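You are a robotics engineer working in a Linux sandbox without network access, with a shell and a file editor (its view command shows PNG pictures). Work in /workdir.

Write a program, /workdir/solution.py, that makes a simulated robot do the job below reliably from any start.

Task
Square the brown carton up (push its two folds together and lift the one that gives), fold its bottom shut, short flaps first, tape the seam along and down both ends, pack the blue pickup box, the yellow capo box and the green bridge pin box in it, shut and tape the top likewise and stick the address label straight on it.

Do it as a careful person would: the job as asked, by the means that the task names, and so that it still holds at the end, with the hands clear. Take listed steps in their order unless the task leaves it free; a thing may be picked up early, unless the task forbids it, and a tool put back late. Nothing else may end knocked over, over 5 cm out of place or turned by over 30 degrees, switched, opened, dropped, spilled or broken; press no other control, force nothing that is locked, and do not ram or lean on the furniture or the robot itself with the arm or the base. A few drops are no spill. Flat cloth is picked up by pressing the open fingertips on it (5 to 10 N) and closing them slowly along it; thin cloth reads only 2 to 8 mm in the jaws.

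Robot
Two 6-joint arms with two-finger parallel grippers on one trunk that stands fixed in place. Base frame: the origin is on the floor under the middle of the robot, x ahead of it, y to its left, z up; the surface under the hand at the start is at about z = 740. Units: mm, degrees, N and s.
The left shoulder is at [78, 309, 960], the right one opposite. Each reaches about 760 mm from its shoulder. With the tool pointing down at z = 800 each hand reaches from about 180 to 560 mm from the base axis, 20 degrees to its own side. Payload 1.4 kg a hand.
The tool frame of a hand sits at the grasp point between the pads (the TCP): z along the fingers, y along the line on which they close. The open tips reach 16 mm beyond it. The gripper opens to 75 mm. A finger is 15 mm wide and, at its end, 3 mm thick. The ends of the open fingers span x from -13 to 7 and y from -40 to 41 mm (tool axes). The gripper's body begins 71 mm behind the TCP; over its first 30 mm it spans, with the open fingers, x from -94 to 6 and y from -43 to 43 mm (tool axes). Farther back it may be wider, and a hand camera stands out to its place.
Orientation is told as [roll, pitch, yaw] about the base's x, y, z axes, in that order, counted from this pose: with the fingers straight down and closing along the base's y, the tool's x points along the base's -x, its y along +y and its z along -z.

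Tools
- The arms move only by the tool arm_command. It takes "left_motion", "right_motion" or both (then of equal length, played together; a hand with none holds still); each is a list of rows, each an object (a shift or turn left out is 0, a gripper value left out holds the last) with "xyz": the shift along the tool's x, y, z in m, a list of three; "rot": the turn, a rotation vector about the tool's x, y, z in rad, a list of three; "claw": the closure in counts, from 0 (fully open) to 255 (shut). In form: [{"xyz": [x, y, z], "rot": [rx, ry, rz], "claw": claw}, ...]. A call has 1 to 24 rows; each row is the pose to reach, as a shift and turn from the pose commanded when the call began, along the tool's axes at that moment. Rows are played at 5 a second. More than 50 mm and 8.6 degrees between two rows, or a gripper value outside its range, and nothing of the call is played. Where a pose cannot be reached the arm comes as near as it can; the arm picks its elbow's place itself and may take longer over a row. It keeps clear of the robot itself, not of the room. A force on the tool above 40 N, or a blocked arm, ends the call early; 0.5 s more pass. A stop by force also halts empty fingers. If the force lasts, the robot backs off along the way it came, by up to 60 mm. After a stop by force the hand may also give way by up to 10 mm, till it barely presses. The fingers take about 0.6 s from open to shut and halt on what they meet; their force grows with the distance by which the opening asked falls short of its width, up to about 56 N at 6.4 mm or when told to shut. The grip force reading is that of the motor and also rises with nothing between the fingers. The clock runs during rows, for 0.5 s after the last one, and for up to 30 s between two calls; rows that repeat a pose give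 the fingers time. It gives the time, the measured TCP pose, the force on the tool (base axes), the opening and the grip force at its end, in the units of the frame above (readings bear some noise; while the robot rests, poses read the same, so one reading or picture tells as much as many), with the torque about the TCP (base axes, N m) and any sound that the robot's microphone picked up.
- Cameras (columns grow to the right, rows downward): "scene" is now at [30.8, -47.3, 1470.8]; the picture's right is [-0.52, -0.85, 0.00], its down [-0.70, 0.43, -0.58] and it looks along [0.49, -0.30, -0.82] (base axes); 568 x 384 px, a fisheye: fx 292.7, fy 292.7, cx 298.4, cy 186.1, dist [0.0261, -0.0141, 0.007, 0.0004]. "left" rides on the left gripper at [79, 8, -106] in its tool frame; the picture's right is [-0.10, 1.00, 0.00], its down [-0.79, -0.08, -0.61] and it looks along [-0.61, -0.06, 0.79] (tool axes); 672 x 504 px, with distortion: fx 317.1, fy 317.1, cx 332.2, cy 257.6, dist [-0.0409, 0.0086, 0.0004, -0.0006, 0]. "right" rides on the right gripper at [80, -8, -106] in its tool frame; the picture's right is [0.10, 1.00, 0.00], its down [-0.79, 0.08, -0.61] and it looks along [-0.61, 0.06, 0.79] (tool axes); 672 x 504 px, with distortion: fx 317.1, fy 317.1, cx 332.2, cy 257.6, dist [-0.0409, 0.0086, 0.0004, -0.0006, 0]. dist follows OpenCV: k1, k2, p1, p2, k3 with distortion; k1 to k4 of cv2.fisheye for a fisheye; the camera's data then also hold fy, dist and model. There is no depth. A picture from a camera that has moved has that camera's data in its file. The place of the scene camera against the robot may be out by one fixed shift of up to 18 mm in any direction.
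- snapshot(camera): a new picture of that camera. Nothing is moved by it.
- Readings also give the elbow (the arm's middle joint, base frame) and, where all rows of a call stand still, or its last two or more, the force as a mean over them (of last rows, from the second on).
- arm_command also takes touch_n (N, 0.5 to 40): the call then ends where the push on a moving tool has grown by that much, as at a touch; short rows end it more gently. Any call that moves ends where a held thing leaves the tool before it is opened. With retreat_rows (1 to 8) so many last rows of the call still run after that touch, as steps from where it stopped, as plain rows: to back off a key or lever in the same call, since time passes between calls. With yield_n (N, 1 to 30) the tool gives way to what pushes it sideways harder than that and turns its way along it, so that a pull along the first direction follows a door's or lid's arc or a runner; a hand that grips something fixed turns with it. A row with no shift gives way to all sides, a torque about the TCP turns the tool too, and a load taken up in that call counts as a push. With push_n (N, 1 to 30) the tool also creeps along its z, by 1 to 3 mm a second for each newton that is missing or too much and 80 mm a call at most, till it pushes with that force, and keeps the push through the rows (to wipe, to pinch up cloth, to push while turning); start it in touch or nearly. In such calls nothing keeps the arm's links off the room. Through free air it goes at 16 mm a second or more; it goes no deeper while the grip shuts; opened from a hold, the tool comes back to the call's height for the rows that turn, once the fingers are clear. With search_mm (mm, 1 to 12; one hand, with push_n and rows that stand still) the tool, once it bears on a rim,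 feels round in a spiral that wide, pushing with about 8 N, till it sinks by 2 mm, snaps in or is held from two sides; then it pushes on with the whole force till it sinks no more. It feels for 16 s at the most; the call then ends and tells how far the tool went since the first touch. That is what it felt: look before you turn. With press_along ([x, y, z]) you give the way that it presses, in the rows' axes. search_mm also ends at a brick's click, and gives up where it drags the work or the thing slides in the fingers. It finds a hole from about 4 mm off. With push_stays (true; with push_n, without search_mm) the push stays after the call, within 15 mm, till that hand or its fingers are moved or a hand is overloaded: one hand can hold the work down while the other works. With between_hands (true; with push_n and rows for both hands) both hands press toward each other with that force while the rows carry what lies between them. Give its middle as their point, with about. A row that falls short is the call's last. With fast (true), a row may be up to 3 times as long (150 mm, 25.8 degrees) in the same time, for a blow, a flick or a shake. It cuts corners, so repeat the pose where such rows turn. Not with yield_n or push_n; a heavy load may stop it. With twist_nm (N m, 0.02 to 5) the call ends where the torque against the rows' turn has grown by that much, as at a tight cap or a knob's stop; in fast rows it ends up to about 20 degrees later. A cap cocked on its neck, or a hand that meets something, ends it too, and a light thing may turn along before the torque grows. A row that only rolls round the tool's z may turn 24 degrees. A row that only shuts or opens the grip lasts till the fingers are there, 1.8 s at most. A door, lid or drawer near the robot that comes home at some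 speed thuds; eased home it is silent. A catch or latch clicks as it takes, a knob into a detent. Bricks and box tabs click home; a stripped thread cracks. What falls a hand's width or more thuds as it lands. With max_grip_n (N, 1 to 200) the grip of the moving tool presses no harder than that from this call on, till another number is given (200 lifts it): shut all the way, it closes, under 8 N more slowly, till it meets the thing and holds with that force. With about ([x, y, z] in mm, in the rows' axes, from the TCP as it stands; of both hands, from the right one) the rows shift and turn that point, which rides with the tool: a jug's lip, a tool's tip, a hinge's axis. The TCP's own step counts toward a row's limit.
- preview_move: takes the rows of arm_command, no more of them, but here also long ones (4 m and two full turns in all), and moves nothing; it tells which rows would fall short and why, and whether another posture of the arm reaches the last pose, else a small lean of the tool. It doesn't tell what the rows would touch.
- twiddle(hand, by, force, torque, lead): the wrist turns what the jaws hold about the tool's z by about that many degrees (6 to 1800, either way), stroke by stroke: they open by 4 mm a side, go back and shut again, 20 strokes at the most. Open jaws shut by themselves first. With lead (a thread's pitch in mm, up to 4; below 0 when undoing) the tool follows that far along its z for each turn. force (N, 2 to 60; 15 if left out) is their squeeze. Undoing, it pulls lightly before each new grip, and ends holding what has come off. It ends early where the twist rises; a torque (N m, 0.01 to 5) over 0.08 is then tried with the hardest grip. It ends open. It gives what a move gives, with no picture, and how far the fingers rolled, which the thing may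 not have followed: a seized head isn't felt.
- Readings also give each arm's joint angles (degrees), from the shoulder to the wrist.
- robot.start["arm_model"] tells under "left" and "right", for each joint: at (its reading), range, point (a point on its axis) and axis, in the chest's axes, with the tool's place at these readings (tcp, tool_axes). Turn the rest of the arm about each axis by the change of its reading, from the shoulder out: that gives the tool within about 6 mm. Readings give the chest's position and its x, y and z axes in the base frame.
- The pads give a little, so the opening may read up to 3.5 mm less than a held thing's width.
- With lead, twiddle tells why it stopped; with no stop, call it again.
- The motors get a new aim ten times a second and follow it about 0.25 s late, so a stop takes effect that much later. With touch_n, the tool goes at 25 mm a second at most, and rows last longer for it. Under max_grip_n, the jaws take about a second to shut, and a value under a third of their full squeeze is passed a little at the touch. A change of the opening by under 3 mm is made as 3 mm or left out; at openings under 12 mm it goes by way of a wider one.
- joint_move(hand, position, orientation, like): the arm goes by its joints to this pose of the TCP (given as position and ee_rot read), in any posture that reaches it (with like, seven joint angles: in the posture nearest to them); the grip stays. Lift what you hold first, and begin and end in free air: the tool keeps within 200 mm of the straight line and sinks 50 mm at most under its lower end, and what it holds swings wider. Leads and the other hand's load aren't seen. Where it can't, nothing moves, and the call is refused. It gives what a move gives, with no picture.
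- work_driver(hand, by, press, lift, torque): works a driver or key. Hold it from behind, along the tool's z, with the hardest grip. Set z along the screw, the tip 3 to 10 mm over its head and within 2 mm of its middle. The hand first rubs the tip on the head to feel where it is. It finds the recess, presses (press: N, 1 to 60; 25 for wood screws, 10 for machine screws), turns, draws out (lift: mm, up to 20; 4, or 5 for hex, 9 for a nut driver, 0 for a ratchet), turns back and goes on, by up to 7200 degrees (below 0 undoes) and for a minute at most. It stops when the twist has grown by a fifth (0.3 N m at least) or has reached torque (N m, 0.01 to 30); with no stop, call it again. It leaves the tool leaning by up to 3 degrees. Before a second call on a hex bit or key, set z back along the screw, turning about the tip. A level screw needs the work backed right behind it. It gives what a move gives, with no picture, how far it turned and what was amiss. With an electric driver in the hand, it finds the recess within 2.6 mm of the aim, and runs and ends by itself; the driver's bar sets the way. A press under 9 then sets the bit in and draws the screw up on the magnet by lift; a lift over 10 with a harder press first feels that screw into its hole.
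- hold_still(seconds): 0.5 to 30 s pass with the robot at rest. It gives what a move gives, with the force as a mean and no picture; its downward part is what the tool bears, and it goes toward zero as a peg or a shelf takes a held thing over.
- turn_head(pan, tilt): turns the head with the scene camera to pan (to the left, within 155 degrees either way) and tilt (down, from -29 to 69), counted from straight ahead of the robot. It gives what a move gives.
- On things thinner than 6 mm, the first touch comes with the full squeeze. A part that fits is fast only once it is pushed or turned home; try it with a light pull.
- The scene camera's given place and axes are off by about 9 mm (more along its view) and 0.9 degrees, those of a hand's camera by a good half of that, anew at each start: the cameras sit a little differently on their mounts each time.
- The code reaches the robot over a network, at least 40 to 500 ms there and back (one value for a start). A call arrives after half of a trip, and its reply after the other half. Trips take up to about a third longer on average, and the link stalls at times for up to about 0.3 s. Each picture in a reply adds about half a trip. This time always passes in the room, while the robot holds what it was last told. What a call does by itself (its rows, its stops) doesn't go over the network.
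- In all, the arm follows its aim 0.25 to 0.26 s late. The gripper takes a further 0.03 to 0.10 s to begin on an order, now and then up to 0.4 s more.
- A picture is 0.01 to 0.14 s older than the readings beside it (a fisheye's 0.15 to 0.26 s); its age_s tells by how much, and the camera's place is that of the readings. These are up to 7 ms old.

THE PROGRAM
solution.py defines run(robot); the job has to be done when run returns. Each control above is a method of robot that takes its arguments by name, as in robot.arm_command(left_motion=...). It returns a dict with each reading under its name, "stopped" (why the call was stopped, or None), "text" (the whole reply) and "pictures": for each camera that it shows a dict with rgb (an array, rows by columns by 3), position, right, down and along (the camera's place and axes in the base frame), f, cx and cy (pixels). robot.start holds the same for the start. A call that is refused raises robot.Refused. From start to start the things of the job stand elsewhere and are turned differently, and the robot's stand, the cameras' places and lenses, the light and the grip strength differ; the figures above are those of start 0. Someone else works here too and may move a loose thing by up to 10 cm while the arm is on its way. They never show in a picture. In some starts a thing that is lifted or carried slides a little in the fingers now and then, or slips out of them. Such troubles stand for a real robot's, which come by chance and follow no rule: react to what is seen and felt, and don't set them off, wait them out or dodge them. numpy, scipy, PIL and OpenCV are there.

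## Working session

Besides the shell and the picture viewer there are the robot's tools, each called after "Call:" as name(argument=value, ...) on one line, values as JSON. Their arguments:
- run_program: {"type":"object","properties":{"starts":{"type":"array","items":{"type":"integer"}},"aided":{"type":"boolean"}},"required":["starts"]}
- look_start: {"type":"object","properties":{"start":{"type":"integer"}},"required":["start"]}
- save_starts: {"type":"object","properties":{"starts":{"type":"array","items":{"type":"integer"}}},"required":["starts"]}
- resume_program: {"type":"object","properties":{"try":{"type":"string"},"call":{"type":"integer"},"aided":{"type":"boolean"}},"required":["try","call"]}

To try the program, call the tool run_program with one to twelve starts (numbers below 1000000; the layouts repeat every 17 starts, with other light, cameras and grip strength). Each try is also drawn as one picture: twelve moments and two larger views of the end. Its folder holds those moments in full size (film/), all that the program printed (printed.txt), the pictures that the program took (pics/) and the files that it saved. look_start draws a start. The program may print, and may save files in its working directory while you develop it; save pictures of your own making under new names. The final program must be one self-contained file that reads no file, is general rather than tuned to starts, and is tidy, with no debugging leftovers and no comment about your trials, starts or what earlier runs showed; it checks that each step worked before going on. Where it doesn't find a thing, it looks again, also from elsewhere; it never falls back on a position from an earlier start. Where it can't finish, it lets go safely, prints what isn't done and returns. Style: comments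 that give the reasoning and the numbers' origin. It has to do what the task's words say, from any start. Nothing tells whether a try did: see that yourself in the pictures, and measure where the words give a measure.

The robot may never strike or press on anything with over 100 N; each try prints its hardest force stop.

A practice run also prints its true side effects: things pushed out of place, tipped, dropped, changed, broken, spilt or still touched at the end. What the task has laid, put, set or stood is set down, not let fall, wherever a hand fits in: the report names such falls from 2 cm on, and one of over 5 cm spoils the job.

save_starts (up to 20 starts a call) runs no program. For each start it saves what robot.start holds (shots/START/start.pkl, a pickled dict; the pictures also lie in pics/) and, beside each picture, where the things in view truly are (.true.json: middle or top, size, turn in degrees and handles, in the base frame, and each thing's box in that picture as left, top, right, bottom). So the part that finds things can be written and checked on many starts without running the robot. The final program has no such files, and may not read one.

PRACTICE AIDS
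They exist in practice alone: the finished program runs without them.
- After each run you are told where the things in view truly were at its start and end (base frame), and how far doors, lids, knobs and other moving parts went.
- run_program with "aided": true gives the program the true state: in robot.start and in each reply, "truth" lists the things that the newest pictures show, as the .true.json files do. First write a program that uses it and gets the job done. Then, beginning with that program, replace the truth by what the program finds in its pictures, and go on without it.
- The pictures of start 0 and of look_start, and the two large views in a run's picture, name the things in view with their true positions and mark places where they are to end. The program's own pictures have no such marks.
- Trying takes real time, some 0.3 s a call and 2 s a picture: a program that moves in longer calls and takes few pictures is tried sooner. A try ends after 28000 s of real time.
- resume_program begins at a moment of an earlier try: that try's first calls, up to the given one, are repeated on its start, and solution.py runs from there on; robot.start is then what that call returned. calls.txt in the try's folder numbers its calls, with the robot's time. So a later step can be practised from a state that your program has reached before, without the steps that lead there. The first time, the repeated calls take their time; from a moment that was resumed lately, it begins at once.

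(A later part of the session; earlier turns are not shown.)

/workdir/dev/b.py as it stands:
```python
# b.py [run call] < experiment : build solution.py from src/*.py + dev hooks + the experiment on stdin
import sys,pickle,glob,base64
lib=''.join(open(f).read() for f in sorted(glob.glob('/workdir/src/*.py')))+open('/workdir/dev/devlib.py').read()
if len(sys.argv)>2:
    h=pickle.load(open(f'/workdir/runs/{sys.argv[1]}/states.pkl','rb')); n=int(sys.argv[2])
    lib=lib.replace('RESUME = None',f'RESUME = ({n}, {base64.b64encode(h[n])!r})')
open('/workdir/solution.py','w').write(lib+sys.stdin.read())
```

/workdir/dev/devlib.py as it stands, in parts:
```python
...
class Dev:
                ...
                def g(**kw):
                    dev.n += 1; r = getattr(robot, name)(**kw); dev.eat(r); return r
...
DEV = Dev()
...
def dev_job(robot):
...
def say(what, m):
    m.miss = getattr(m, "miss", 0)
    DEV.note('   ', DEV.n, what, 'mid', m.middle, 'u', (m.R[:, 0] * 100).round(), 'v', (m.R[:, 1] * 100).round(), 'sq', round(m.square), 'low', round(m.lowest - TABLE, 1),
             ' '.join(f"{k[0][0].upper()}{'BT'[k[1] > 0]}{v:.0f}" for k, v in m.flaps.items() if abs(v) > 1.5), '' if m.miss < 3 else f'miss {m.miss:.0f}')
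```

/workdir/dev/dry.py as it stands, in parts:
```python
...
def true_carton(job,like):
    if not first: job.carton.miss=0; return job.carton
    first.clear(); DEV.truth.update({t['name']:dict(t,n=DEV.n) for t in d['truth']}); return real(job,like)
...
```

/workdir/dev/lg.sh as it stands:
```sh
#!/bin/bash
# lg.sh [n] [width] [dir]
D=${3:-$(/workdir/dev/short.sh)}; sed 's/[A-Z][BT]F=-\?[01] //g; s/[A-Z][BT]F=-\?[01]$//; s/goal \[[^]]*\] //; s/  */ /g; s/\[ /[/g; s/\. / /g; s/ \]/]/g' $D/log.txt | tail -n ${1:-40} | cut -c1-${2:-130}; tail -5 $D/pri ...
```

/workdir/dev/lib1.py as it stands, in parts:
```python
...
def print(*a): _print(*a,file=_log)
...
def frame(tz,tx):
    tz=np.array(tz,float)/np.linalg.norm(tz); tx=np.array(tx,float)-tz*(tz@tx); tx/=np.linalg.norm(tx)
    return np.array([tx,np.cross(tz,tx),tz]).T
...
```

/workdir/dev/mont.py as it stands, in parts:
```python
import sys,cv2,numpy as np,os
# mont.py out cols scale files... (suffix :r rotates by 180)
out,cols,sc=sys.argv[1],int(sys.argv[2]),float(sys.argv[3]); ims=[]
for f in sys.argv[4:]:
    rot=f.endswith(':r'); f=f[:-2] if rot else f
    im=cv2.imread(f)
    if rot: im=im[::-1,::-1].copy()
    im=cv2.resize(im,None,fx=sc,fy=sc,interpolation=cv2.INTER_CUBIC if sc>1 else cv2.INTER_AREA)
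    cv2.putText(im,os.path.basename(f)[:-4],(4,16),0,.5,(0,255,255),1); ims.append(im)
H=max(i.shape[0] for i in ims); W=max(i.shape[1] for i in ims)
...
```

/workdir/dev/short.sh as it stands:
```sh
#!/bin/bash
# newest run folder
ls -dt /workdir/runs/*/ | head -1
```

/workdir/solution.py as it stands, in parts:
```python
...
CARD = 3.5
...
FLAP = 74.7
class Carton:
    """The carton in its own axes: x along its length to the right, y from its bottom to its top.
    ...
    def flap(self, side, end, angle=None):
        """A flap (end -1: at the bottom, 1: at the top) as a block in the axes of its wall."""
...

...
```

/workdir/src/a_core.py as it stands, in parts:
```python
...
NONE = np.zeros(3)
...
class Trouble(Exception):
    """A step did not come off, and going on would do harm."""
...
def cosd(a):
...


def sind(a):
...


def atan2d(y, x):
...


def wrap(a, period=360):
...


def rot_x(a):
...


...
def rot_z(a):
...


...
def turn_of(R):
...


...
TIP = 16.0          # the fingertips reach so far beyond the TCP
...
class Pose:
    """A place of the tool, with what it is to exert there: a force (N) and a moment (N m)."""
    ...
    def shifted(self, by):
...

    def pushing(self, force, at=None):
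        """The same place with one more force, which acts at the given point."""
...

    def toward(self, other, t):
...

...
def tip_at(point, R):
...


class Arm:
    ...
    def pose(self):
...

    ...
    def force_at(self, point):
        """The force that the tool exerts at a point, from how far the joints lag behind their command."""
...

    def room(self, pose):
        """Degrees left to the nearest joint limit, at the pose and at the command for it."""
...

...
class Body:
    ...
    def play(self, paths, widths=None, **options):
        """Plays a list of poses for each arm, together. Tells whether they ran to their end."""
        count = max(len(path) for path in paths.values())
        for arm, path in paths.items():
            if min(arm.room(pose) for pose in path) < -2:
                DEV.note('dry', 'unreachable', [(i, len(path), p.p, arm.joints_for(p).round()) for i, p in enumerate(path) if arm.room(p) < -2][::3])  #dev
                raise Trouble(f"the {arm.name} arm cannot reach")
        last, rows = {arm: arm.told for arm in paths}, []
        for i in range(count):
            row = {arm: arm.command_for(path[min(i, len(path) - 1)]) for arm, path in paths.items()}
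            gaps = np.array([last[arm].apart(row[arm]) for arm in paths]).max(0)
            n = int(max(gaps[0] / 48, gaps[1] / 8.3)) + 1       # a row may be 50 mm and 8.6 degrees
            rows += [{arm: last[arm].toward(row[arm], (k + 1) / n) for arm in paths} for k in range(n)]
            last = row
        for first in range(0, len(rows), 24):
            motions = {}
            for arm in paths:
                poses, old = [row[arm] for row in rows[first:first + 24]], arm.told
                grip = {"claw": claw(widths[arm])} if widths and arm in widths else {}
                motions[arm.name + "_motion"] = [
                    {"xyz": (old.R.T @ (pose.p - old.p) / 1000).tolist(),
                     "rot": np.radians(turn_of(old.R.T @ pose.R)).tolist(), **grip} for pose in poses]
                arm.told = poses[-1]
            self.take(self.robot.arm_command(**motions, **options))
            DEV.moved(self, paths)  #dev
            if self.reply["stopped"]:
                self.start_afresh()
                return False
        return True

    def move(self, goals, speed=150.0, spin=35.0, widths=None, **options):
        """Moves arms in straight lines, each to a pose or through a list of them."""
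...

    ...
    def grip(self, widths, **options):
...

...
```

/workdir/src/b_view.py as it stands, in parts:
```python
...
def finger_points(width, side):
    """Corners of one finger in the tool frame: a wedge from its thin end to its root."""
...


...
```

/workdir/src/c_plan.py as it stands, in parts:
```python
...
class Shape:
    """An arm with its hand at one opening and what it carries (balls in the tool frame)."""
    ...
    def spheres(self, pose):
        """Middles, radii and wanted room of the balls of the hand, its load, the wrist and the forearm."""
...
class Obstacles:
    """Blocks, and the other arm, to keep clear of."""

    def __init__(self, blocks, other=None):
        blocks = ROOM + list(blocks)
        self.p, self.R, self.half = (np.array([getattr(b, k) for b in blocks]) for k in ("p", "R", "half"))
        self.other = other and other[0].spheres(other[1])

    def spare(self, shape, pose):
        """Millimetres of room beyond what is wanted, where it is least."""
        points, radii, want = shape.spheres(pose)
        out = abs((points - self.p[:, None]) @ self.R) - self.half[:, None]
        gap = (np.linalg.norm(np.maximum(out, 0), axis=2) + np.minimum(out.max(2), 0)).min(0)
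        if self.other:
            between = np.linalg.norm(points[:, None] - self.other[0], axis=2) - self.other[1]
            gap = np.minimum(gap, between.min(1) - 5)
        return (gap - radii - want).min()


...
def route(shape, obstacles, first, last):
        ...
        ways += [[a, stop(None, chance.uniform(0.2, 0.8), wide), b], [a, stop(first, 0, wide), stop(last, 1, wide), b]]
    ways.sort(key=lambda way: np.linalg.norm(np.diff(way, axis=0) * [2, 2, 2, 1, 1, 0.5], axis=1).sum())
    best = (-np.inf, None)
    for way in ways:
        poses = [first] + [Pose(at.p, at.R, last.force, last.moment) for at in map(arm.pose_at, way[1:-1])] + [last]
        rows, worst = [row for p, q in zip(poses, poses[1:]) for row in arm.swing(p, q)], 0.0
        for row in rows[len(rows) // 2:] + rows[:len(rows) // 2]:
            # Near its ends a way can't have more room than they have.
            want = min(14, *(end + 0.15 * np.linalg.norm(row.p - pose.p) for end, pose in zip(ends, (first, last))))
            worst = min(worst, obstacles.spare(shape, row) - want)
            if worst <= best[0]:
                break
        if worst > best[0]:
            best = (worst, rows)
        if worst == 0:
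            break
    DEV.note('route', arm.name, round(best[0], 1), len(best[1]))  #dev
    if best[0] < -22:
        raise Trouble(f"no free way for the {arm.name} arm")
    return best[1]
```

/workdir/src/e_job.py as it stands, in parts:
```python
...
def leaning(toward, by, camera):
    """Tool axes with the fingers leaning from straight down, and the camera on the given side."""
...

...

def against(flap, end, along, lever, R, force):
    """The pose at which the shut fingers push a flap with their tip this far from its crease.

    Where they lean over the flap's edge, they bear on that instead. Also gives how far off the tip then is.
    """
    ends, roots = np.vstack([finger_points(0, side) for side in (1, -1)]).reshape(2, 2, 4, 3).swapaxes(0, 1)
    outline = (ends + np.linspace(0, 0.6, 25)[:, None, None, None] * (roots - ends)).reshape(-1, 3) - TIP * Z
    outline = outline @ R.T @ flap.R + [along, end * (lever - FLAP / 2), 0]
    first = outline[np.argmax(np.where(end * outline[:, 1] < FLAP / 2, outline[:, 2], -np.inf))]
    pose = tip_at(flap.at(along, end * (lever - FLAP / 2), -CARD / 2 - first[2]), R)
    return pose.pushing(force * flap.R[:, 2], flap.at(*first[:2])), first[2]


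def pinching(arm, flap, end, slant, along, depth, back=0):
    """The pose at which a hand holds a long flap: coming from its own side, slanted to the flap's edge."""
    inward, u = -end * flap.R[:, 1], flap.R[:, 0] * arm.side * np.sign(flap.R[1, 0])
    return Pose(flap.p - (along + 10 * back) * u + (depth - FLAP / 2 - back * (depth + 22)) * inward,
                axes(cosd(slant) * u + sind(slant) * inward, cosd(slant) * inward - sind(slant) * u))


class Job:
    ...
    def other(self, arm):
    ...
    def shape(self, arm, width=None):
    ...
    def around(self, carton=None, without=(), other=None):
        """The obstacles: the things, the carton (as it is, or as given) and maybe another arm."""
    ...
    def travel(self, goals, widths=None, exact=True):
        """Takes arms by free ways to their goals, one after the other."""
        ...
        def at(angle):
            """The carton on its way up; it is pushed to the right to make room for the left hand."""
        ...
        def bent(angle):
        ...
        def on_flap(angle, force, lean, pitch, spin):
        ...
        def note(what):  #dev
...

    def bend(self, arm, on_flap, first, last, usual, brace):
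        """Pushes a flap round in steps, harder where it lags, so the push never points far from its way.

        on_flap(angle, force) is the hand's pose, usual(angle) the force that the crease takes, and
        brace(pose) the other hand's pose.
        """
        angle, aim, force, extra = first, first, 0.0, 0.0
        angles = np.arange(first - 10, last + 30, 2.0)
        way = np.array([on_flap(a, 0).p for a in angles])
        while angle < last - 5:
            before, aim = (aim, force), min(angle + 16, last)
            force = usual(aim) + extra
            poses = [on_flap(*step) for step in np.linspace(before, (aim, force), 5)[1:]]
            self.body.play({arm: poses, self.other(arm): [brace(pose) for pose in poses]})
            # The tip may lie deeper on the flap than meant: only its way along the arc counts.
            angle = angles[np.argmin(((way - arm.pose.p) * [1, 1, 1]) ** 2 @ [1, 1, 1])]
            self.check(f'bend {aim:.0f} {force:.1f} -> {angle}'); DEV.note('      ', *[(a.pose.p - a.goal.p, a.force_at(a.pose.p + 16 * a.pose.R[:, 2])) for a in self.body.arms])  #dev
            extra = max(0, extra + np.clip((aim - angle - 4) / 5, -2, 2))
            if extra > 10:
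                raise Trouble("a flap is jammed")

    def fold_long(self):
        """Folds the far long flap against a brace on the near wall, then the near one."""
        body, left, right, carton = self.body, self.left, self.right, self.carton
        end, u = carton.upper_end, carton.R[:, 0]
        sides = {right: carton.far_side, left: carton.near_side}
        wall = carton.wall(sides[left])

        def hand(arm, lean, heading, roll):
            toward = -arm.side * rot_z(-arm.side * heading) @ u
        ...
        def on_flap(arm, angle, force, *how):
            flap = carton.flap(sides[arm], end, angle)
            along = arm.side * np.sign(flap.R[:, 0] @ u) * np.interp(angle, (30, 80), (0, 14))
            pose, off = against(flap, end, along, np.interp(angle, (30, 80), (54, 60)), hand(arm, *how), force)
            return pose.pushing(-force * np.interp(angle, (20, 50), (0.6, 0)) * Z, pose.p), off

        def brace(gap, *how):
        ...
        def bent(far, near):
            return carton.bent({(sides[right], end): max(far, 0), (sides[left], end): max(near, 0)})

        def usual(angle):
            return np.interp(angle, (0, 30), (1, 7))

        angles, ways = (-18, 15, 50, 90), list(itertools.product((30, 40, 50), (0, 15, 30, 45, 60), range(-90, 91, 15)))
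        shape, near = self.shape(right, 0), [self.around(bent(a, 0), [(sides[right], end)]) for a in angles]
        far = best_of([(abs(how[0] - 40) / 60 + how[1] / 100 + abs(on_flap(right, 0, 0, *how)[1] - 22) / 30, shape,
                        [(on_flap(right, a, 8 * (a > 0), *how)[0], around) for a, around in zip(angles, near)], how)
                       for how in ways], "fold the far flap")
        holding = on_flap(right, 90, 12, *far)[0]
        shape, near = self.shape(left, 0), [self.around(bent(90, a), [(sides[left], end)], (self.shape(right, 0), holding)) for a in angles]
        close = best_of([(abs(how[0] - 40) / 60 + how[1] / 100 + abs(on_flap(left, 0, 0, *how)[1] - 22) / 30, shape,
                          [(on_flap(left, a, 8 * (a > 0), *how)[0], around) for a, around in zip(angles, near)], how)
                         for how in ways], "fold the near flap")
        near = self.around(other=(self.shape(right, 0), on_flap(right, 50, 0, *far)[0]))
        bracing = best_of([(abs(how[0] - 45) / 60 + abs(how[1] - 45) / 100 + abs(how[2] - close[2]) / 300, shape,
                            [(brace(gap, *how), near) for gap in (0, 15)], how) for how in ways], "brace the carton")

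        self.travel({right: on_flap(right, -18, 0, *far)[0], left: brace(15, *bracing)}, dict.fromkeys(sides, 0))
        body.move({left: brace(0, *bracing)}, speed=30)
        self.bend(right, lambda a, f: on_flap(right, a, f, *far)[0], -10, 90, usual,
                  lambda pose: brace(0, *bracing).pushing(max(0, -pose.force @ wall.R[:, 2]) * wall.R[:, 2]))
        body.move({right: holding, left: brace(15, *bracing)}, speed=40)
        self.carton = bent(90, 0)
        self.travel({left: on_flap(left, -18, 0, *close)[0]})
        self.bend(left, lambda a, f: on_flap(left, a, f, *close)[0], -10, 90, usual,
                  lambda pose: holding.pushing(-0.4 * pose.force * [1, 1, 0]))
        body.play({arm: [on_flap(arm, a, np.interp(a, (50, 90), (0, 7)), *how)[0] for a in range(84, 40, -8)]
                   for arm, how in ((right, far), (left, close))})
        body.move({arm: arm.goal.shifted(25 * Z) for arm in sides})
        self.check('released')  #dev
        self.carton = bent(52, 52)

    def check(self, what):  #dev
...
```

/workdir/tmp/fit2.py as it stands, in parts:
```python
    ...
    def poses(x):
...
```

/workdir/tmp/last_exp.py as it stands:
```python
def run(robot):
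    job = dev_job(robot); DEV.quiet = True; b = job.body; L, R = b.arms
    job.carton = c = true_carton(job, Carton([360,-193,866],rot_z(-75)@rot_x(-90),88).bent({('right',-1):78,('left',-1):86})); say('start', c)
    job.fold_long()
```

```bash
cd /workdir && python dev/b.py <<'E'
import re
def run(robot):
    job = Job(robot); b = job.body; L, R = b.arms; rng = np.random.default_rng(1); out = []; DEV.quiet = True
    job.carton = Carton([386,-157,743.5], rot_z(-86), 2)
    S = {a: Shape(a, 0) for a in b.arms}
    b.grip({L: 0, R: 0})
    def gap(pl, pr):
        a, ra, _ = S[L].spheres(pl); c, rc, _ = S[R].spheres(pr); return (np.linalg.norm(a[:, None] - c, axis=2) - ra[:, None] - rc).min()
    def draw(a, mid):
        while True:
            h = rng.uniform(-20, 90); t = np.array([sind(h), a.side * cosd(h), 0])
            P = Pose(mid + rng.normal(0, 45, 3) * [1.5, .6, .7] - a.side * 30 * Y, leaning(t, rng.uniform(0, 65), -t) @ rot_z(rng.uniform(-110, 110)))
            if a.room(P) > 8: return P
    for _ in range(12):
        mid = np.array([rng.uniform(300, 420), rng.uniform(-150, -50), 960]); job.travel({R: draw(R, mid)}, exact=False); n = 0
        for _ in range(400):
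            P = draw(L, mid); ds = np.arange(260, -60, -3.0); g = np.array([gap(P.shifted(d * Y), R.told) for d in ds])
            if g[0] < 60 or g.min() > 0: continue
            k = np.argmax(g < 45); seq = [P.shifted(d * Y) for d in ds[k:k + 24]]
            if len(seq) < 24: continue
            pre = [L.told.toward(seq[0], t) for t in np.linspace(0, 1, 10)]
            if min(L.room(s) for s in seq + pre) < 3 or min(gap(s, R.told) for s in pre) < 40: continue
            r = robot.preview_move(left_motion=[{"xyz": (L.told.R.T @ (s.p - L.told.p) / 1000).tolist(), "rot": np.radians(turn_of(L.told.R.T @ s.R)).tolist()} for s in seq])
            out.append((r['text'], [[(s.p, s.R), (R.told.p, R.told.R)] for s in seq])); n += 1
            if n == 14: break
    pickle.dump(out, open('guard.pkl', 'wb'))
E
```

```text
(no output)
```

Call:
run_program(starts=[11])

```text
start 11: the program ran to its end; ended at 109 s after 181 calls; force stops 0; side effects: none; picture: runs/055_start11/film.png
truly, at the start (base frame, mm): brown carton middle [386.0, -157.0, 742.0], turned -86.0 degrees; blue pickup box middle [261.0, 81.0, 758.0], turned 111.0 degrees; brown carton inside top [342.0, -160.0, 818.0], turned -86.0 degrees; yellow capo box middle [411.0, 72.0, 754.0], turned 136.0 degrees; green bridge pin box middle [453.0, 190.0, 753.0], turned 128.0 degrees; address label middle [584.0, 97.0, 815.0], turned -85.0 degrees; knurled brass nut middle [256.0, 400.0, 756.0], turned -90.0 degrees; chrome dome knob middle [310.0, 410.0, 749.0], turned -90.0 degrees; knurled brass nut middle [256.0, 350.0, 756.0], turned -90.0 degrees; new potentiometer middle [363.0, 417.0, 758.0], turned -90.0 degrees; chrome dome knob middle [310.0, 350.0, 749.0],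 turned -90.0 degrees; nut rail middle [256.0, 350.0, 747.0], turned -90.0 degrees; brown carton left bottom flap middle [299.0, -128.0, 748.0], turned to 0.0 degrees (shut 90.0, open 0.0); brown carton front bottom flap middle [298.0, -163.0, 742.0], turned to 0.0 degrees (shut 90.0, open 0.0); new potentiometer middle [363.0, 349.0, 758.0], turned -90.0 degrees; knurled brass nut middle [256.0, 300.0, 756.0], turned -90.0 degrees
truly, at the end (base frame, mm): brown carton middle [386.0, -157.0, 742.0], turned -86.0 degrees; blue pickup box middle [261.0, 81.0, 758.0], turned 111.0 degrees; brown carton inside top [342.0, -160.0, 818.0], turned -86.0 degrees; yellow capo box middle [411.0, 72.0, 754.0], turned 136.0 degrees; green bridge pin box middle [453.0, 190.0, 753.0], turned 128.0 degrees; address label middle [584.0, 97.0, 815.0], turned -85.0 degrees; carton leaflet middle [675.0, -206.0, 873.0], turned -86.0 degrees; knurled brass nut middle [256.0, 400.0, 756.0], turned -90.0 degrees; chrome dome knob middle [310.0, 410.0, 749.0], turned -90.0 degrees; brown carton front top flap middle [475.0, -152.0, 742.0], turned to 0.0 degrees (shut 90.0, open 0.0); knurled brass nut middle [256.0, 350.0, 756.0], turned -90.0 degrees; brown carton left top flap middle [469.0, -117.0, 748.0], turned to 0.0 degrees (shut 90.0, open 0.0); new potentiometer middle [363.0, 417.0, 758.0], turned -90.0 degrees; chrome dome knob middle [310.0, 350.0, 749.0], turned -90.0 degrees; nut rail middle [256.0, 350.0, 747.0], turned -90.0 degrees; brown carton back top flap middle [485.0, -301.0, 751.0], turned to 0.0 degrees (shut 90.0, open 0.0)
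truly, parts that move: brown carton left bottom flap turns from 90 (shut) to 0 (open) degrees: 0 at the start, 0 to 0 on the way, 0 at the end; brown carton front bottom flap turns from 90 (shut) to 0 (open) degrees: 0 at the start, 0 to 0 on the way, 0 at the end; brown carton left wall turns from 90 (shut) to 0 (open) degrees: 2 at the start, 2 to 2 on the way, 2 at the end; brown carton left top flap turns from 90 (shut) to 0 (open) degrees: 0 at the start, 0 to 0 on the way, 0 at the end; brown carton front top flap turns from 90 (shut) to 0 (open) degrees: 0 at the start, 0 to 0 on the way, 0 at the end; brown carton back top flap turns from 90 (shut) to 0 (open) degrees: 0 at the start, 0 to 0 on the way, 0 at the end
```

```bash
cd /workdir && dev/py tmp/g.py
```

```text
every row is in reach
[-20.  -15.3 -12.   -6.5  -1.    3.3  14. ]
[(2, 23, 'palm', 'finger-62'), (3, 23, 'finger-44', 'palm'), (3, 23, 'finger-44', 'palm'), (3, 23, 'palm', 'finger-44'), (3, 23, 'palm', 'palm'), (4, 13, 'limb2', 'palm'), (4, 21, 'palm', 'cam84'), (4, 23, 'cam84', 'cam84'), (4, 23, 'palm', 'finger-62'), (4, 23, 'palm', 'finger-62'), (4, 23, 'palm', 'palm'), (5, 14, 'limb2', 'limb5'), (5, 23, 'limb1', 'finger-26'), (5, 23, 'limb2', 'limb2'), (5, 23, 'palm', 'cam84'), (5, 23, 'palm', 'finger-44'), (6, 15, 'limb2', 'limb5'), (6, 23, 'finger-9', 'finger4'), (6, 23, 'palm', 'finger-44'), (8, 16, 'limb2', 'limb5'), (8, 23, 'palm', 'palm'), (14, 23, 'finger4', 'finger-26')]
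```

```bash
cd /workdir
cat >> tmp/g.py <<'E'
hit=[r for r in res if r[1]<23]; print(len(hit),hit[::-1][:40]); print('free',[r for r in res if r[1]==23][:8]); print([t for t,_ in out if 'would' in t][0][:300])
E
dev/py tmp/g.py | tail -3
```

```text
33 [(8, 16, 'limb2', 'limb5'), (6, 15, 'limb2', 'limb5'), (5, 14, 'limb2', 'limb5'), (4, 21, 'palm', 'cam84'), (4, 13, 'limb2', 'palm'), (1, 16, 'limb2', 'limb5'), (1, 15, 'limb2', 'limb5'), (-2, 18, 'limb2', 'palm'), (-3, 21, 'palm', 'finger16'), (-3, 19, 'limb2', 'palm'), (-5, 20, 'limb0', 'finger16'), (-5, 19, 'limb2', 'limb3'), (-5, 16, 'limb2', 'palm'), (-6, 18, 'limb2', 'palm'), (-7, 21, 'limb2', 'limb3'), (-7, 17, 'limb2', 'limb2'), (-8, 18, 'limb2', 'limb0'), (-10, 21, 'limb2', 'limb2'), (-11, 22, 'limb2', 'limb1'), (-12, 22, 'limb2', 'limb4'), (-12, 21, 'limb2', 'palm'), (-12, 20, 'limb2', 'limb2'), (-12, 18, 'limb2', 'limb2'), (-12, 17, 'limb2', 'limb2'), (-13, 21, 'limb2', 'limb2'), (-14, 21, 'limb2', 'palm'), (-15, 20, 'limb2', 'limb2'), (-15, 20, 'limb2', 'limb1'), (-16, 22, 'limb2', 'limb1'), (-16, 21, 'limb2', 'palm'), (-16, 20, 'limb2', 'limb2'), (-17, 21, 'limb2', 'limb2'), (-17, 20, 'limb2', 'palm')]
free [(-20, 23, 'palm', 'palm'), (-20, 23, 'palm', 'palm'), (-20, 23, 'palm', 'palm'), (-19, 23, 'palm', 'palm'), (-19, 23, 'palm', 'palm'), (-18, 23, 'finger-62', 'cam84'), (-17, 23, 'limb2', 'limb2'), (-16, 23, 'cam84', 'finger-9')]
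left hand would fall short: row 23, 24 (row 23: the arm would meet the other arm; short by 5.0 mm and 0.0 degrees; no clear posture reaches the last pose from here; it does with the tool turned by [-14.0, 6.0, -1.0] degrees about the base axes)
```

```bash
cd /workdir && sed -i 's|            if self.reply\["stopped"\]:|            if self.reply["stopped"] or "out of reach" in self.reply["text"]:|' src/a_core.py && python dev/dry.py 050_start11 111 < tmp/last_exp.py
```

```text
choose fold the far flap 1.0 0.58 [40, 30, 0] 
choose fold the near flap 1.0 0.68 [40, 30, -75] 
choose brace the carton 1.0 0.52 [50, 45, 45] 
route right 0.0 10
route left 0.0 13
route left 0.0 17
dry ok 14.8 s
```

Call:
resume_program(try="050_start11", call=111, aided=true)

```text
start 11: the program crashed; ended at 182 s after 3 calls; force stops 0; side effects: order carton front bottom is still touched; picture: runs/056_start11/film.png
truly, at the start (base frame, mm): brown carton middle [386.0, -157.0, 742.0], turned -86.0 degrees; blue pickup box middle [261.0, 81.0, 758.0], turned 111.0 degrees; brown carton inside top [342.0, -160.0, 818.0], turned -86.0 degrees; yellow capo box middle [411.0, 72.0, 754.0], turned 136.0 degrees; green bridge pin box middle [453.0, 190.0, 753.0], turned 128.0 degrees; address label middle [584.0, 97.0, 815.0], turned -85.0 degrees; knurled brass nut middle [256.0, 400.0, 756.0], turned -90.0 degrees; chrome dome knob middle [310.0, 410.0, 749.0], turned -90.0 degrees; knurled brass nut middle [256.0, 350.0, 756.0], turned -90.0 degrees; new potentiometer middle [363.0, 417.0, 758.0], turned -90.0 degrees; chrome dome knob middle [310.0, 350.0, 749.0], turned -90.0 degrees; nut rail middle [256.0, 350.0, 747.0], turned -90.0 degrees; brown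 carton left bottom flap middle [299.0, -128.0, 748.0], turned to 0.0 degrees (shut 90.0, open 0.0); brown carton front bottom flap middle [298.0, -163.0, 742.0], turned to 0.0 degrees (shut 90.0, open 0.0); new potentiometer middle [363.0, 349.0, 758.0], turned -90.0 degrees; knurled brass nut middle [256.0, 300.0, 756.0], turned -90.0 degrees
truly, at the end (base frame, mm): brown carton middle [329.0, -198.0, 866.0], turned -57.0 degrees; blue pickup box middle [261.0, 81.0, 758.0], turned 111.0 degrees; yellow capo box middle [411.0, 72.0, 754.0], turned 136.0 degrees; green bridge pin box middle [453.0, 190.0, 753.0], turned 128.0 degrees; address label middle [584.0, 97.0, 815.0], turned -85.0 degrees; brown carton left bottom flap middle [353.0, -98.0, 916.0], turned to 86.1 degrees (shut 90.0, open 0.0); brown carton front bottom flap middle [328.0, -198.0, 955.0], turned to -1.5 degrees (shut 90.0, open 0.0); brown carton left wall middle [334.0, -65.0, 866.0], turned to 87.4 degrees (shut 90.0, open 0.0); brown carton back bottom flap middle [464.0, -117.0, 955.0], turned to -5.9 degrees (shut 90.0, open 0.0); brown carton right bottom flap middle [437.0, -220.0, 922.0], turned to 77.4 degrees (shut 90.0, open 0.0); brown carton back wall middle [461.0, -119.0, 866.0], turned to 92.6 degrees (shut 90.0, open 0.0); brown carton left top flap middle [335.0, -65.0, 782.0], turned to 1.2 degrees (shut 90.0, open 0.0); brown carton front top flap middle [330.0, -197.0, 778.0], turned to 1.3 degrees (shut 90.0, open 0.0); brown carton right wall middle [456.0, -252.0, 866.0], turned to 87.4 degrees (shut 90.0, open 0.0); carton leaflet middle [679.0, -207.0, 873.0], turned -87.0 degrees; brown carton back top flap middle [461.0, -120.0, 778.0], turned to 0.5 degrees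 (shut 90.0, open 0.0)
truly, parts that move: brown carton left bottom flap turns from 90 (shut) to 0 (open) degrees: 0 at the start, 0 to 86.1 on the way, 86.1 at the end; brown carton front bottom flap turns from 90 (shut) to 0 (open) degrees: 0 at the start, -1.5 to 0 on the way, -1.5 at the end; brown carton right bottom flap turns from 90 (shut) to 0 (open) degrees: 77.5 at the start, 77.4 to 77.5 on the way, 77.4 at the end; brown carton left wall turns from 90 (shut) to 0 (open) degrees: 88 at the start, 87.4 to 88 on the way, 87.4 at the end; brown carton back bottom flap turns from 90 (shut) to 0 (open) degrees: -5.9 at the start, -5.9 to -5.9 on the way, -5.9 at the end; brown carton right wall turns from 90 (shut) to 0 (open) degrees: 88 at the start, 87.4 to 88 on the way, 87.4 at the end; brown carton back wall turns from 90 (shut) to 0 (open) degrees: 92 at the start, 92 to 92.6 on the way, 92.6 at the end; brown carton left top flap turns from 90 (shut) to 0 (open) degrees: 1.2 at the start, 1.2 to 1.2 on the way, 1.2 at the end
Traceback (most recent call last):
  File "solution.py", line 1224, in run
    job.fold_long()
    ~~~~~~~~~~~~~^^
  File "solution.py", line 1102, in fold_long
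    self.travel({right: on_flap(right, -18, 0, *far)[0], left: brace(15, *bracing)}, dict.fromkeys(sides, 0))
    ~~~~~~~~~~~^^^^^^^^^^^^^^^^^^^^^^^^^^^^^^^^^^^^^^^^^^^^^^^^^^^^^^^^^^^^^^^^^^^^^^^^^^^^^^^^^^^^^^^^^^^^^^
  File "solution.py", line 826, in travel
    raise Trouble(f"the {arm.name} arm met something on its way")
<run_path>.Trouble: the left arm met something on its way
```

```bash
cd /workdir && dev/lg.sh 60 170 | sed 's/array//g; s/ v \[[^]]*\]//'
```

```text
 112 start mid [437.1 -167.9 866.4] u [26 -96 0.] sq 88 low 0.8 RB78 BB-6 LB86 
choose fold the far flap 1.0 0.58 [40, 30, 0] 
choose fold the near flap 1.0 0.68 [40, 30, -75] 
choose brace the carton 1.0 0.52 [50, 45, 45] 
route right 0.0 10
route left 0.0 13
114 TEXT ['left hand out of reach, approached as far as the arm can: row 7 (row 7: the arm would meet the other arm; short by 5.0 mm and 4.0 degrees)']
    self.travel({right: on_flap(right, -18, 0, *far)[0], left: brace(15, *bracing)}, dict.fromkeys(sides, 0))
    ~~~~~~~~~~~^^^^^^^^^^^^^^^^^^^^^^^^^^^^^^^^^^^^^^^^^^^^^^^^^^^^^^^^^^^^^^^^^^^^^^^^^^^^^^^^^^^^^^^^^^^^^^
  File "solution.py", line 826, in travel
    raise Trouble(f"the {arm.name} arm met something on its way")
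<run_path>.Trouble: the left arm met something on its way
```

```bash
cd /workdir && sed -i "s|    DEV.note('route', arm.name, round(best\[0\], 1), len(best\[1\]))  #dev|    DEV.note('route', arm.name, round(best[0], 1), len(best[1]), np.round(ends), [round(obstacles.spare(shape, r)) for r in best[1]] if min(ends) < -6 else '')  #dev|" src/c_plan.py && python dev/dry.py 050_start11 111 < tmp/last_exp.py; python dev/mont.py tmp/m.png 3 1 runs/056_start11/film/0[4-9]*.png
```

```text
choose fold the far flap 1.0 0.58 [40, 30, 0] 
choose fold the near flap 1.0 0.68 [40, 30, -75] 
choose brace the carton 1.0 0.52 [50, 45, 45] 
route right 0.0 10 [ 9. -5.] 
route left 0.0 13 [  2. -22.] [-3, -2, -8, -6, -6, 4, 13, 12, 12, 15, -1, -15, -21]
route left 0.0 17 [4. 6.] 
dry ok 14.8 s
```

```bash
cd /workdir && python - <<'E'
s=open('src/c_plan.py').read()
s=s.replace('''    """Blocks, and the other arm, to keep clear of."""

    def __init__(self, blocks, other=None):''','''    """Blocks to keep clear of, and the other arm: its shape, followed by one or more poses."""

    def __init__(self, blocks, other=None):''')
s=s.replace("self.other = other and other[0].spheres(other[1])","self.other = other and [np.concatenate(part) for part in zip(*map(other[0].spheres, other[1:]))]")
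s=s.replace("want = min(14, *(end + 0.15 * np.linalg.norm(row.p - pose.p) for end, pose in zip(ends, (first, last))))",
 "want = min(14, *(end + (0.15 - min(end, 0) / 60) * np.linalg.norm(row.p - pose.p)\n                             for end, pose in zip(ends, (first, last))))")
open('src/c_plan.py','w').write(s)
s=open('src/e_job.py').read()
s=s.replace("near = self.around(other=(self.shape(right, 0), on_flap(right, 50, 0, *far)[0]))","near = self.around(other=(self.shape(right, 0), *(on_flap(right, a, 0, *far)[0] for a in angles)))")
s=s.replace("self.travel({right: on_flap(right, -18, 0, *far)[0], left: brace(15, *bracing)}","self.travel({left: brace(15, *bracing), right: on_flap(right, -18, 0, *far)[0]}")
open('src/e_job.py','w').write(s)
E
python dev/dry.py 050_start11 111 < tmp/last_exp.py
```

```text
choose fold the far flap 1.0 0.58 [40, 30, 0] 
choose fold the near flap 1.0 0.68 [40, 30, -75] 
choose brace the carton 0.74 0.01 [50, 30, 75] 
route left 0.0 34 [2. 2.] 
route right 0.0 10 [ 9. -5.] 
route left 0.0 23 [2. 6.] 
dry ok 20.2 s
```

Call:
resume_program(try="050_start11", call=111, aided=true)

```text
start 11: the program crashed; ended at 237 s after 48 calls; force stops 0; side effects: order carton back bottom is still touched; order carton front bottom is still touched; picture: runs/057_start11/film.png
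truly, at the start (base frame, mm): brown carton middle [386.0, -157.0, 742.0], turned -86.0 degrees; blue pickup box middle [261.0, 81.0, 758.0], turned 111.0 degrees; brown carton inside top [342.0, -160.0, 818.0], turned -86.0 degrees; yellow capo box middle [411.0, 72.0, 754.0], turned 136.0 degrees; green bridge pin box middle [453.0, 190.0, 753.0], turned 128.0 degrees; address label middle [584.0, 97.0, 815.0], turned -85.0 degrees; knurled brass nut middle [256.0, 400.0, 756.0], turned -90.0 degrees; chrome dome knob middle [310.0, 410.0, 749.0], turned -90.0 degrees; knurled brass nut middle [256.0, 350.0, 756.0], turned -90.0 degrees; new potentiometer middle [363.0, 417.0, 758.0], turned -90.0 degrees; chrome dome knob middle [310.0, 350.0, 749.0], turned -90.0 degrees; nut rail middle [256.0, 350.0, 747.0], turned -90.0 degrees; brown carton left bottom flap middle [299.0, -128.0, 748.0], turned to 0.0 degrees (shut 90.0, open 0.0); brown carton front bottom flap middle [298.0, -163.0, 742.0], turned to 0.0 degrees (shut 90.0, open 0.0); new potentiometer middle [363.0, 349.0, 758.0], turned -90.0 degrees; knurled brass nut middle [256.0, 300.0, 756.0], turned -90.0 degrees
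truly, at the end (base frame, mm): brown carton middle [377.0, -182.0, 866.0], turned -89.0 degrees; blue pickup box middle [261.0, 81.0, 758.0], turned 111.0 degrees; brown carton inside top [455.0, -181.0, 910.0], turned -89.0 degrees; yellow capo box middle [411.0, 72.0, 754.0], turned 136.0 degrees; green bridge pin box middle [453.0, 190.0, 753.0], turned 128.0 degrees; address label middle [584.0, 97.0, 815.0], turned -85.0 degrees; brown carton back bottom flap middle [493.0, -185.0, 915.0], turned to 90.3 degrees (shut 90.0, open 0.0); brown carton front bottom flap middle [397.0, -182.0, 950.0], turned to 29.9 degrees (shut 90.0, open 0.0); brown carton right bottom flap middle [457.0, -257.0, 912.0], turned to 90.0 degrees (shut 90.0, open 0.0); brown carton left bottom flap middle [453.0, -109.0, 912.0], turned to 90.0 degrees (shut 90.0, open 0.0); brown carton back wall middle [531.0, -184.0, 865.0], turned to 91.8 degrees (shut 90.0, open 0.0); brown carton right wall middle [456.0, -295.0, 865.0], turned to 88.2 degrees (shut 90.0, open 0.0); brown carton left wall middle [453.0, -71.0, 865.0], turned to 88.2 degrees (shut 90.0, open 0.0); brown carton back top flap middle [521.0, -185.0, 777.0], turned to 13.2 degrees (shut 90.0, open 0.0); brown carton front top flap middle [374.0, -182.0, 777.0], turned to -4.1 degrees (shut 90.0, open 0.0); brown carton left top flap middle [452.0, -72.0, 780.0], turned to 1.1 degrees (shut 90.0, open 0.0)
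truly, parts that move: brown carton left bottom flap turns from 90 (shut) to 0 (open) degrees: 0 at the start, 0 to 90 on the way, 90 at the end; brown carton front bottom flap turns from 90 (shut) to 0 (open) degrees: 0 at the start, -1.3 to 29.9 on the way, 29.9 at the end; brown carton right bottom flap turns from 90 (shut) to 0 (open) degrees: 77.5 at the start, 77.5 to 90 on the way, 90 at the end; brown carton left wall turns from 90 (shut) to 0 (open) degrees: 88 at the start, 87.9 to 92.4 on the way, 88.2 at the end; brown carton back bottom flap turns from 90 (shut) to 0 (open) degrees: -5.9 at the start, -5.9 to 90.3 on the way, 90.3 at the end; brown carton right wall turns from 90 (shut) to 0 (open) degrees: 88 at the start, 87.9 to 92.4 on the way, 88.2 at the end; brown carton back wall turns from 90 (shut) to 0 (open) degrees: 92 at the start, 87.6 to 92.1 on the way, 91.8 at the end; brown carton left top flap turns from 90 (shut) to 0 (open) degrees: 1.2 at the start, 1.1 to 1.2 on the way, 1.1 at the end
Traceback (most recent call last):
  File "solution.py", line 1225, in run
    job.fold_long()
    ~~~~~~~~~~~~~^^
  File "solution.py", line 1110, in fold_long
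    self.bend(left, lambda a, f: on_flap(left, a, f, *close)[0], -10, 90, usual,
    ~~~~~~~~~^^^^^^^^^^^^^^^^^^^^^^^^^^^^^^^^^^^^^^^^^^^^^^^^^^^^^^^^^^^^^^^^^^^
  File "solution.py", line 1061, in bend
    raise Trouble("a flap is jammed")
<run_path>.Trouble: a flap is jammed
```

```bash
cd /workdir && dev/lg.sh 60 170 | sed 's/array//g; s/ v \[[^]]*\]//'
```

```text
 112 start mid [437.1 -167.9 866.4] u [26 -96 0.] sq 88 low 0.8 RB78 BB-6 LB86 
choose fold the far flap 1.0 0.58 [40, 30, 0] 
choose fold the near flap 1.0 0.68 [40, 30, -75] 
choose brace the carton 0.74 0.01 [50, 30, 75] 
route left 0.0 34 [2 2.] 
route right 0.0 10 [9 -5.] 
 122 bend 6 2.2 -> 6.0 mid [439.2 -169.1 868.9] u [24 -97 0.] sq 89 low 0.6 RB78 BB6 LB86 
 (([0.9, -0.8, 2.9]), ([1.8, 0.6, 0.5])) (([0.3, -1.6, -6.1]), ([-1.9, -0.3, -1]))
 124 bend 22 5.4 -> 26.0 mid [439.8 -171.3 872.6] u [16 -99 -0.] sq 92 low 1.1 RB78 BB21 LB86 
 (([1.2, -0.1, 2.3]), ([4.6, 1 , 0.3])) (([-4.1, -3.1, -6.7]), ([-4.8, -1.1, -3.9]))
 126 bend 42 7.0 -> 36.0 mid [439.2 -177.5 874.2] u [8 -100 0.] sq 92 low 0.7 FT4 RB79 BB24 LB87 
 (([-0.8, 0.8, 1]), ([5.4, 0.6, 0.1])) (([10.4, -2.9, 3.9]), ([-6.4, -0.7, -6.8]))
 128 bend 52 7.4 -> 40.0 mid [437.1 -177.8 873] u [7 -100 -0.] sq 92 low 0.7 FT7 RB80 BB28 LB88 
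 (([-2.9, 0.1, 0.4]), ([5.5, 0.1, -0.3])) (([11.6, 0.8, 6]), ([-5.8, -1.5, -6.1]))
 130 bend 56 9.0 -> 44.0 mid [436.1 -177.7 870.7] u [7 -100 0.] sq 92 low 0.7 FT10 RB81 BB31 LB88 
 (([-2.8, 0.3, 0.1]), ([5.8, 0.3, -0.1])) (([13.5, 2.9, 2.6]), ([-7.8, -2.9, -6.4]))
 132 bend 60 10.6 -> 48.0 mid [434.7 -179.4 867.7] u [5 -100 0.] sq 92 low 0.8 FT14 RB82 BB34 LB88 
 (([-2.9, -0.2, -0.3]), ([5.9, 0.6, 0.2])) (([16.5, 2.1, -0.5]), ([-8.9, -3.3, -7.3]))
 134 bend 64 12.2 -> 56.0 mid [433.4 -183 865.1] u [1 -100 0.] sq 92 low 0.6 FT15 RB83 BB38 LB88 
 (([-2.7, -0.8, 0.6]), ([5.9, 0.7, 0.3])) (([18.9, -1.6, -4]), ([-9.3, -2.7, -8.2]))
 136 bend 72 13.0 -> 86.0 mid [435.9 -185.6 866.1] u [2 -100 -0.] sq 90 low 0.6 FT2 RB90 BB90 LB90 
 (([-0.6, -0.5, 2.9]), ([4.6, 0 , 0])) (([-0.4, -6 , -16.3]), ([-6.6, -1.8, -7.5]))
route left 0.0 23 [2 6.] 
 141 bend 6 2.2 -> 6.0 mid [436.5 -185.6 866.1] u [2 -100 0.] sq 90 low 0.6 FB3 FT2 RB90 BB90 LB90 
 (([1 , 3.1, -2.9]), ([1.5, 0.3, -1.2])) (([-5.6, -4.1, -1.8]), ([-0.6, 0.9, -12.3]))
 143 bend 22 5.4 -> 22.0 mid [439.5 -184.9 866] u [1 -100 0.] sq 90 low 0.5 FB14 RB90 BB90 BT3 LB90 
 (([-2.3, 1.8, -5.4]), ([4.1, 1.5, -3.7])) (([-3.4, -4 , -2]), ([-2.1, 0.5, -12.1]))
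 145 bend 38 7.0 -> 42.0 mid [448.6 -184.1 865.8] u [2 -100 -0.] sq 89 low 0.7 FB20 FT-2 RB90 BB90 BT10 LB90 
 (([-12.2, 9 , -20.9]), ([6.2, 1.2, -3.8])) (([4.5, -3.8, -2.7]), ([-3.9, -0.3, -11.1]))
 147 bend 58 7.0 -> 52.0 mid [452 -183.1 865.5] u [2 -100 -0.] sq 88 low 0.7 FB24 FT-3 RB90 BB90 BT12 LB90 
 (([-22.7, 2.2, -11.1]), ([6.3, 0.5, -4.9])) (([7.3, -3.8, -2.7]), ([-3.7, -0.4, -10.6]))
 149 bend 68 7.4 -> 56.0 mid [453.1 -183.1 865.5] u [2 -100 -0.] sq 88 low 0.8 FB27 FT-3 RB90 BB90 BT13 LB90 
 (([-26.8, -1.8, -4.7]), ([6.6, -0.4, -6.8])) (([8.7, -3.5, -3]), ([-3.6, -0.5, -10.2]))
 151 bend 72 9.0 -> 60.0 mid [453.6 -183.1 865.3] u [1 -100 -0.] sq 88 low 0.6 FB30 FT-4 RB90 BB90 BT13 LB90 
 (([-27.8, -3.3, -2.7]), ([6.8, -0.5, -9.6])) (([9.2, -3.7, -3.2]), ([-3.8, -0.6, -9.9]))
 153 bend 76 10.6 -> 60.0 mid [454 -183.1 865.2] u [2 -100 -0.] sq 88 low 0.5 FB30 FT-4 RB90 BB90 BT13 LB90 
 (([-29.2, -4.7, 1]), ([7 , -1 , -11.5])) (([9.3, -3.7, -3]), ([-3.7, -0.5, -10]))
 155 bend 76 12.6 -> 62.0 mid [454 -183.1 865.2] u [2 -100 -0.] sq 88 low 0.6 FB30 FT-4 RB90 BB90 BT13 LB90 
 (([-29.3, -4.1, -0.1]), ([7.1, -0.5, -13.3])) (([9.4, -3.7, -2.9]), ([-3.8, -0.6, -10]))
 157 bend 78 14.6 -> 62.0 mid [454.1 -183.1 865] u [2 -100 -0.] sq 88 low 0.3 FB30 FT-4 RB90 BB90 BT13 LB90 
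 (([-30.9, -4.3, 0.4]), ([7.3, -0.6, -15.1])) (([9.6, -3.8, -3]), ([-3.9, -0.5, -10]))
 159 bend 78 16.6 -> 64.0 mid [454.2 -183.2 865] u [1 -100 -0.] sq 88 low 0.4 FB30 FT-4 RB90 BB90 BT13 LB90 
 (([-31.2, -3.2, -0.9]), ([7.3, -0.3, -16.9])) (([9.6, -3.6, -3]), ([-3.9, -0.6, -10]))
              lambda pose: holding.pushing(-0.4 * pose.force * [1, 1, 0]))
              ^^^^^^^^^^^^^^^^^^^^^^^^^^^^^^^^^^^^^^^^^^^^^^^^^^^^^^^^^^^^
  File "solution.py", line 1061, in bend
    raise Trouble("a flap is jammed")
<run_path>.Trouble: a flap is jammed
```

```bash
cd /workdir
python - <<'E'
s=open('src/e_job.py').read()
a=s.index('def against('); b=s.index('def pinching(')
s=s[:a]+'''def finger_outline():
    """Points along the edges of the shut fingers' first 5 cm, in the tool frame."""
    ends, roots = np.vstack([finger_points(0, side) for side in (1, -1)]).reshape(2, 2, 4, 3).swapaxes(0, 1)
    return (ends + np.linspace(0, 0.6, 48)[:, None, None, None] * (roots - ends)).reshape(-1, 3)


OUTLINE = finger_outline()


def against(flap, end, along, lever, R, force):
    """The pose at which the shut fingers push a flap with their tip this far from its crease.

    Where they lean over the flap's edge, they bear on that instead, like a wedge; the push is square
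    to the faces that touch. Also gives the wedge's slope.
    """
    points = (OUTLINE - TIP * Z) @ R.T @ flap.R + [along, end * (lever - FLAP / 2), 0]
    first, less = (points[np.argmax(np.where(end * points[:, 1] < FLAP / 2 - cut, points[:, 2], -np.inf))] for cut in (0, 8))
    pose, slope = tip_at(flap.at(along, end * (lever - FLAP / 2), -CARD / 2 - first[2]), R), (first[2] - less[2]) / 8
    return pose.pushing(force * flap.R @ [0, -end * slope, 1], flap.at(*first[:2])), slope


def pushed_to(upright, end, pose):
    """The angle to which fingers at this pose have pushed a flap, given as it stood upright."""
    points = (pose.p + OUTLINE @ pose.R.T - upright.at(y=-end * FLAP / 2, z=CARD / 2)) @ upright.R
    up, inward = end * points[:, 1], points[:, 2]
    radius = np.hypot(up, inward)
    return np.max(np.where(radius < FLAP, wrap(atan2d(inward, up) - 60) + 60 + atan2d(CARD, radius), -90))


'''+s[b:]
a=s.index('    def bend('); b=s.index('    def fold_long(')
s=s[:a]+'''    def bend(self, arm, key, on_flap, first, last, usual, brace):
        """Pushes a flap round in steps, harder where it lags, so the push never points far from its way.

        on_flap(angle, force) is the hand's pose, usual(angle) the force that the crease takes, and
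        brace(pose) the other hand's pose. That hand also tells how far the carton gives way.
        """
        other, upright = self.other(arm), self.carton.flap(*key, 0)
        angle, aim, force, extra, anchor, shift = first, first, 0.0, 0.0, other.pose.p, NONE
        while angle < last - 5:
            before, aim = (aim, force), min(max(angle, first) + 14, last)
            force = usual(aim) + extra
            poses = [on_flap(*step).shifted(shift) for step in np.linspace(before, (aim, force), 5)[1:]]
            self.body.play({arm: poses, other: [brace(pose) for pose in poses]})
            shift = upright.R[:, 2] * (upright.R[:, 2] @ (other.pose.p - anchor))
            angle = pushed_to(upright, key[1], arm.pose.shifted(-shift))
            self.check(f'bend {aim:.0f} {force:.1f} -> {angle:.0f}'); DEV.note('      ', *[(a.pose.p - a.goal.p, a.force_at(a.pose.p + 16 * a.pose.R[:, 2])) for a in self.body.arms])  #dev
            extra = max(0, extra + np.clip((aim - angle - 3) / 4, -2, 2))
            if extra > 8:
                raise Trouble("a flap is jammed")

'''+s[b:]
s=s.replace('''            pose, off = against(flap, end, along, np.interp(angle, (30, 80), (54, 60)), hand(arm, *how), force)
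            return pose.pushing(-force * np.interp(angle, (20, 50), (0.6, 0)) * Z, pose.p), off
''','''            return against(flap, end, along, np.interp(angle, (30, 80), (56, 60)), hand(arm, *how), force)
''')
s=s.replace("[1] - 22) / 30, shape","[1] - 0.7) / 1.5, shape").replace("np.interp(angle, (0, 30), (1, 7))","np.interp(angle, (0, 22, 45), (1, 7, 8.5))")
s=s.replace("self.bend(right, lambda","self.bend(right, (sides[right], end), lambda").replace("self.bend(left, lambda","self.bend(left, (sides[left], end), lambda")
s=s.replace("def fold_long(self):","def fold_long(self, skip=False):")
a=s.index("        self.travel({left: brace(15"); b=s.index("        body.move({right: holding")
s=s[:a]+"        if not skip:\n"+''.join('    '+l+'\n' for l in s[a:b].splitlines())+s[b:]
s=s.replace("        body.move({right: holding, left: brace(15, *bracing)}, speed=40)\n","        holding = right.goal if skip else holding\n")
s=s.replace("holding.pushing(-0.4 * pose.force","holding.pushing(-0.6 * pose.force")
s=s.replace('''        body.play({arm: [on_flap(arm, a, np.interp(a, (50, 90), (0, 7)), *how)[0] for a in range(84, 40, -8)]
                   for arm, how in ((right, far), (left, close))})
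        body.move({arm: arm.goal.shifted(25 * Z) for arm in sides})''','''        body.move({arm: Pose(arm.pose.p + 60 * Z, arm.goal.R) for arm in sides}, speed=40)''')
open('src/e_job.py','w').write(s)
E
sed -n '136,140p' runs/057_start11/calls.txt; python dev/dry.py 057_start11 137 <<'E'
def run(robot):
    job = dev_job(robot); DEV.quiet = True; b = job.body; L, R = b.arms
    job.carton = c = true_carton(job, Carton([360,-193,866],rot_z(-88)@rot_x(-90),88).bent({('right',-1):90,('left',-1):90})); say('start', c)
    job.fold_long(True)
E
```

```text
136 210.3 s snapshot
137 211.7 s arm_command
138 217.1 s arm_command
139 218.3 s arm_command
140 219.8 s arm_command
choose fold the far flap 1.0 0.83 [40, 15, 0] 
choose fold the near flap 1.0 0.68 [40, 30, -75] 
choose brace the carton 1.0 0.52 [50, 45, 45] 
route left 0.0 21 [13.  6.] 
dry ok 8.2 s
```

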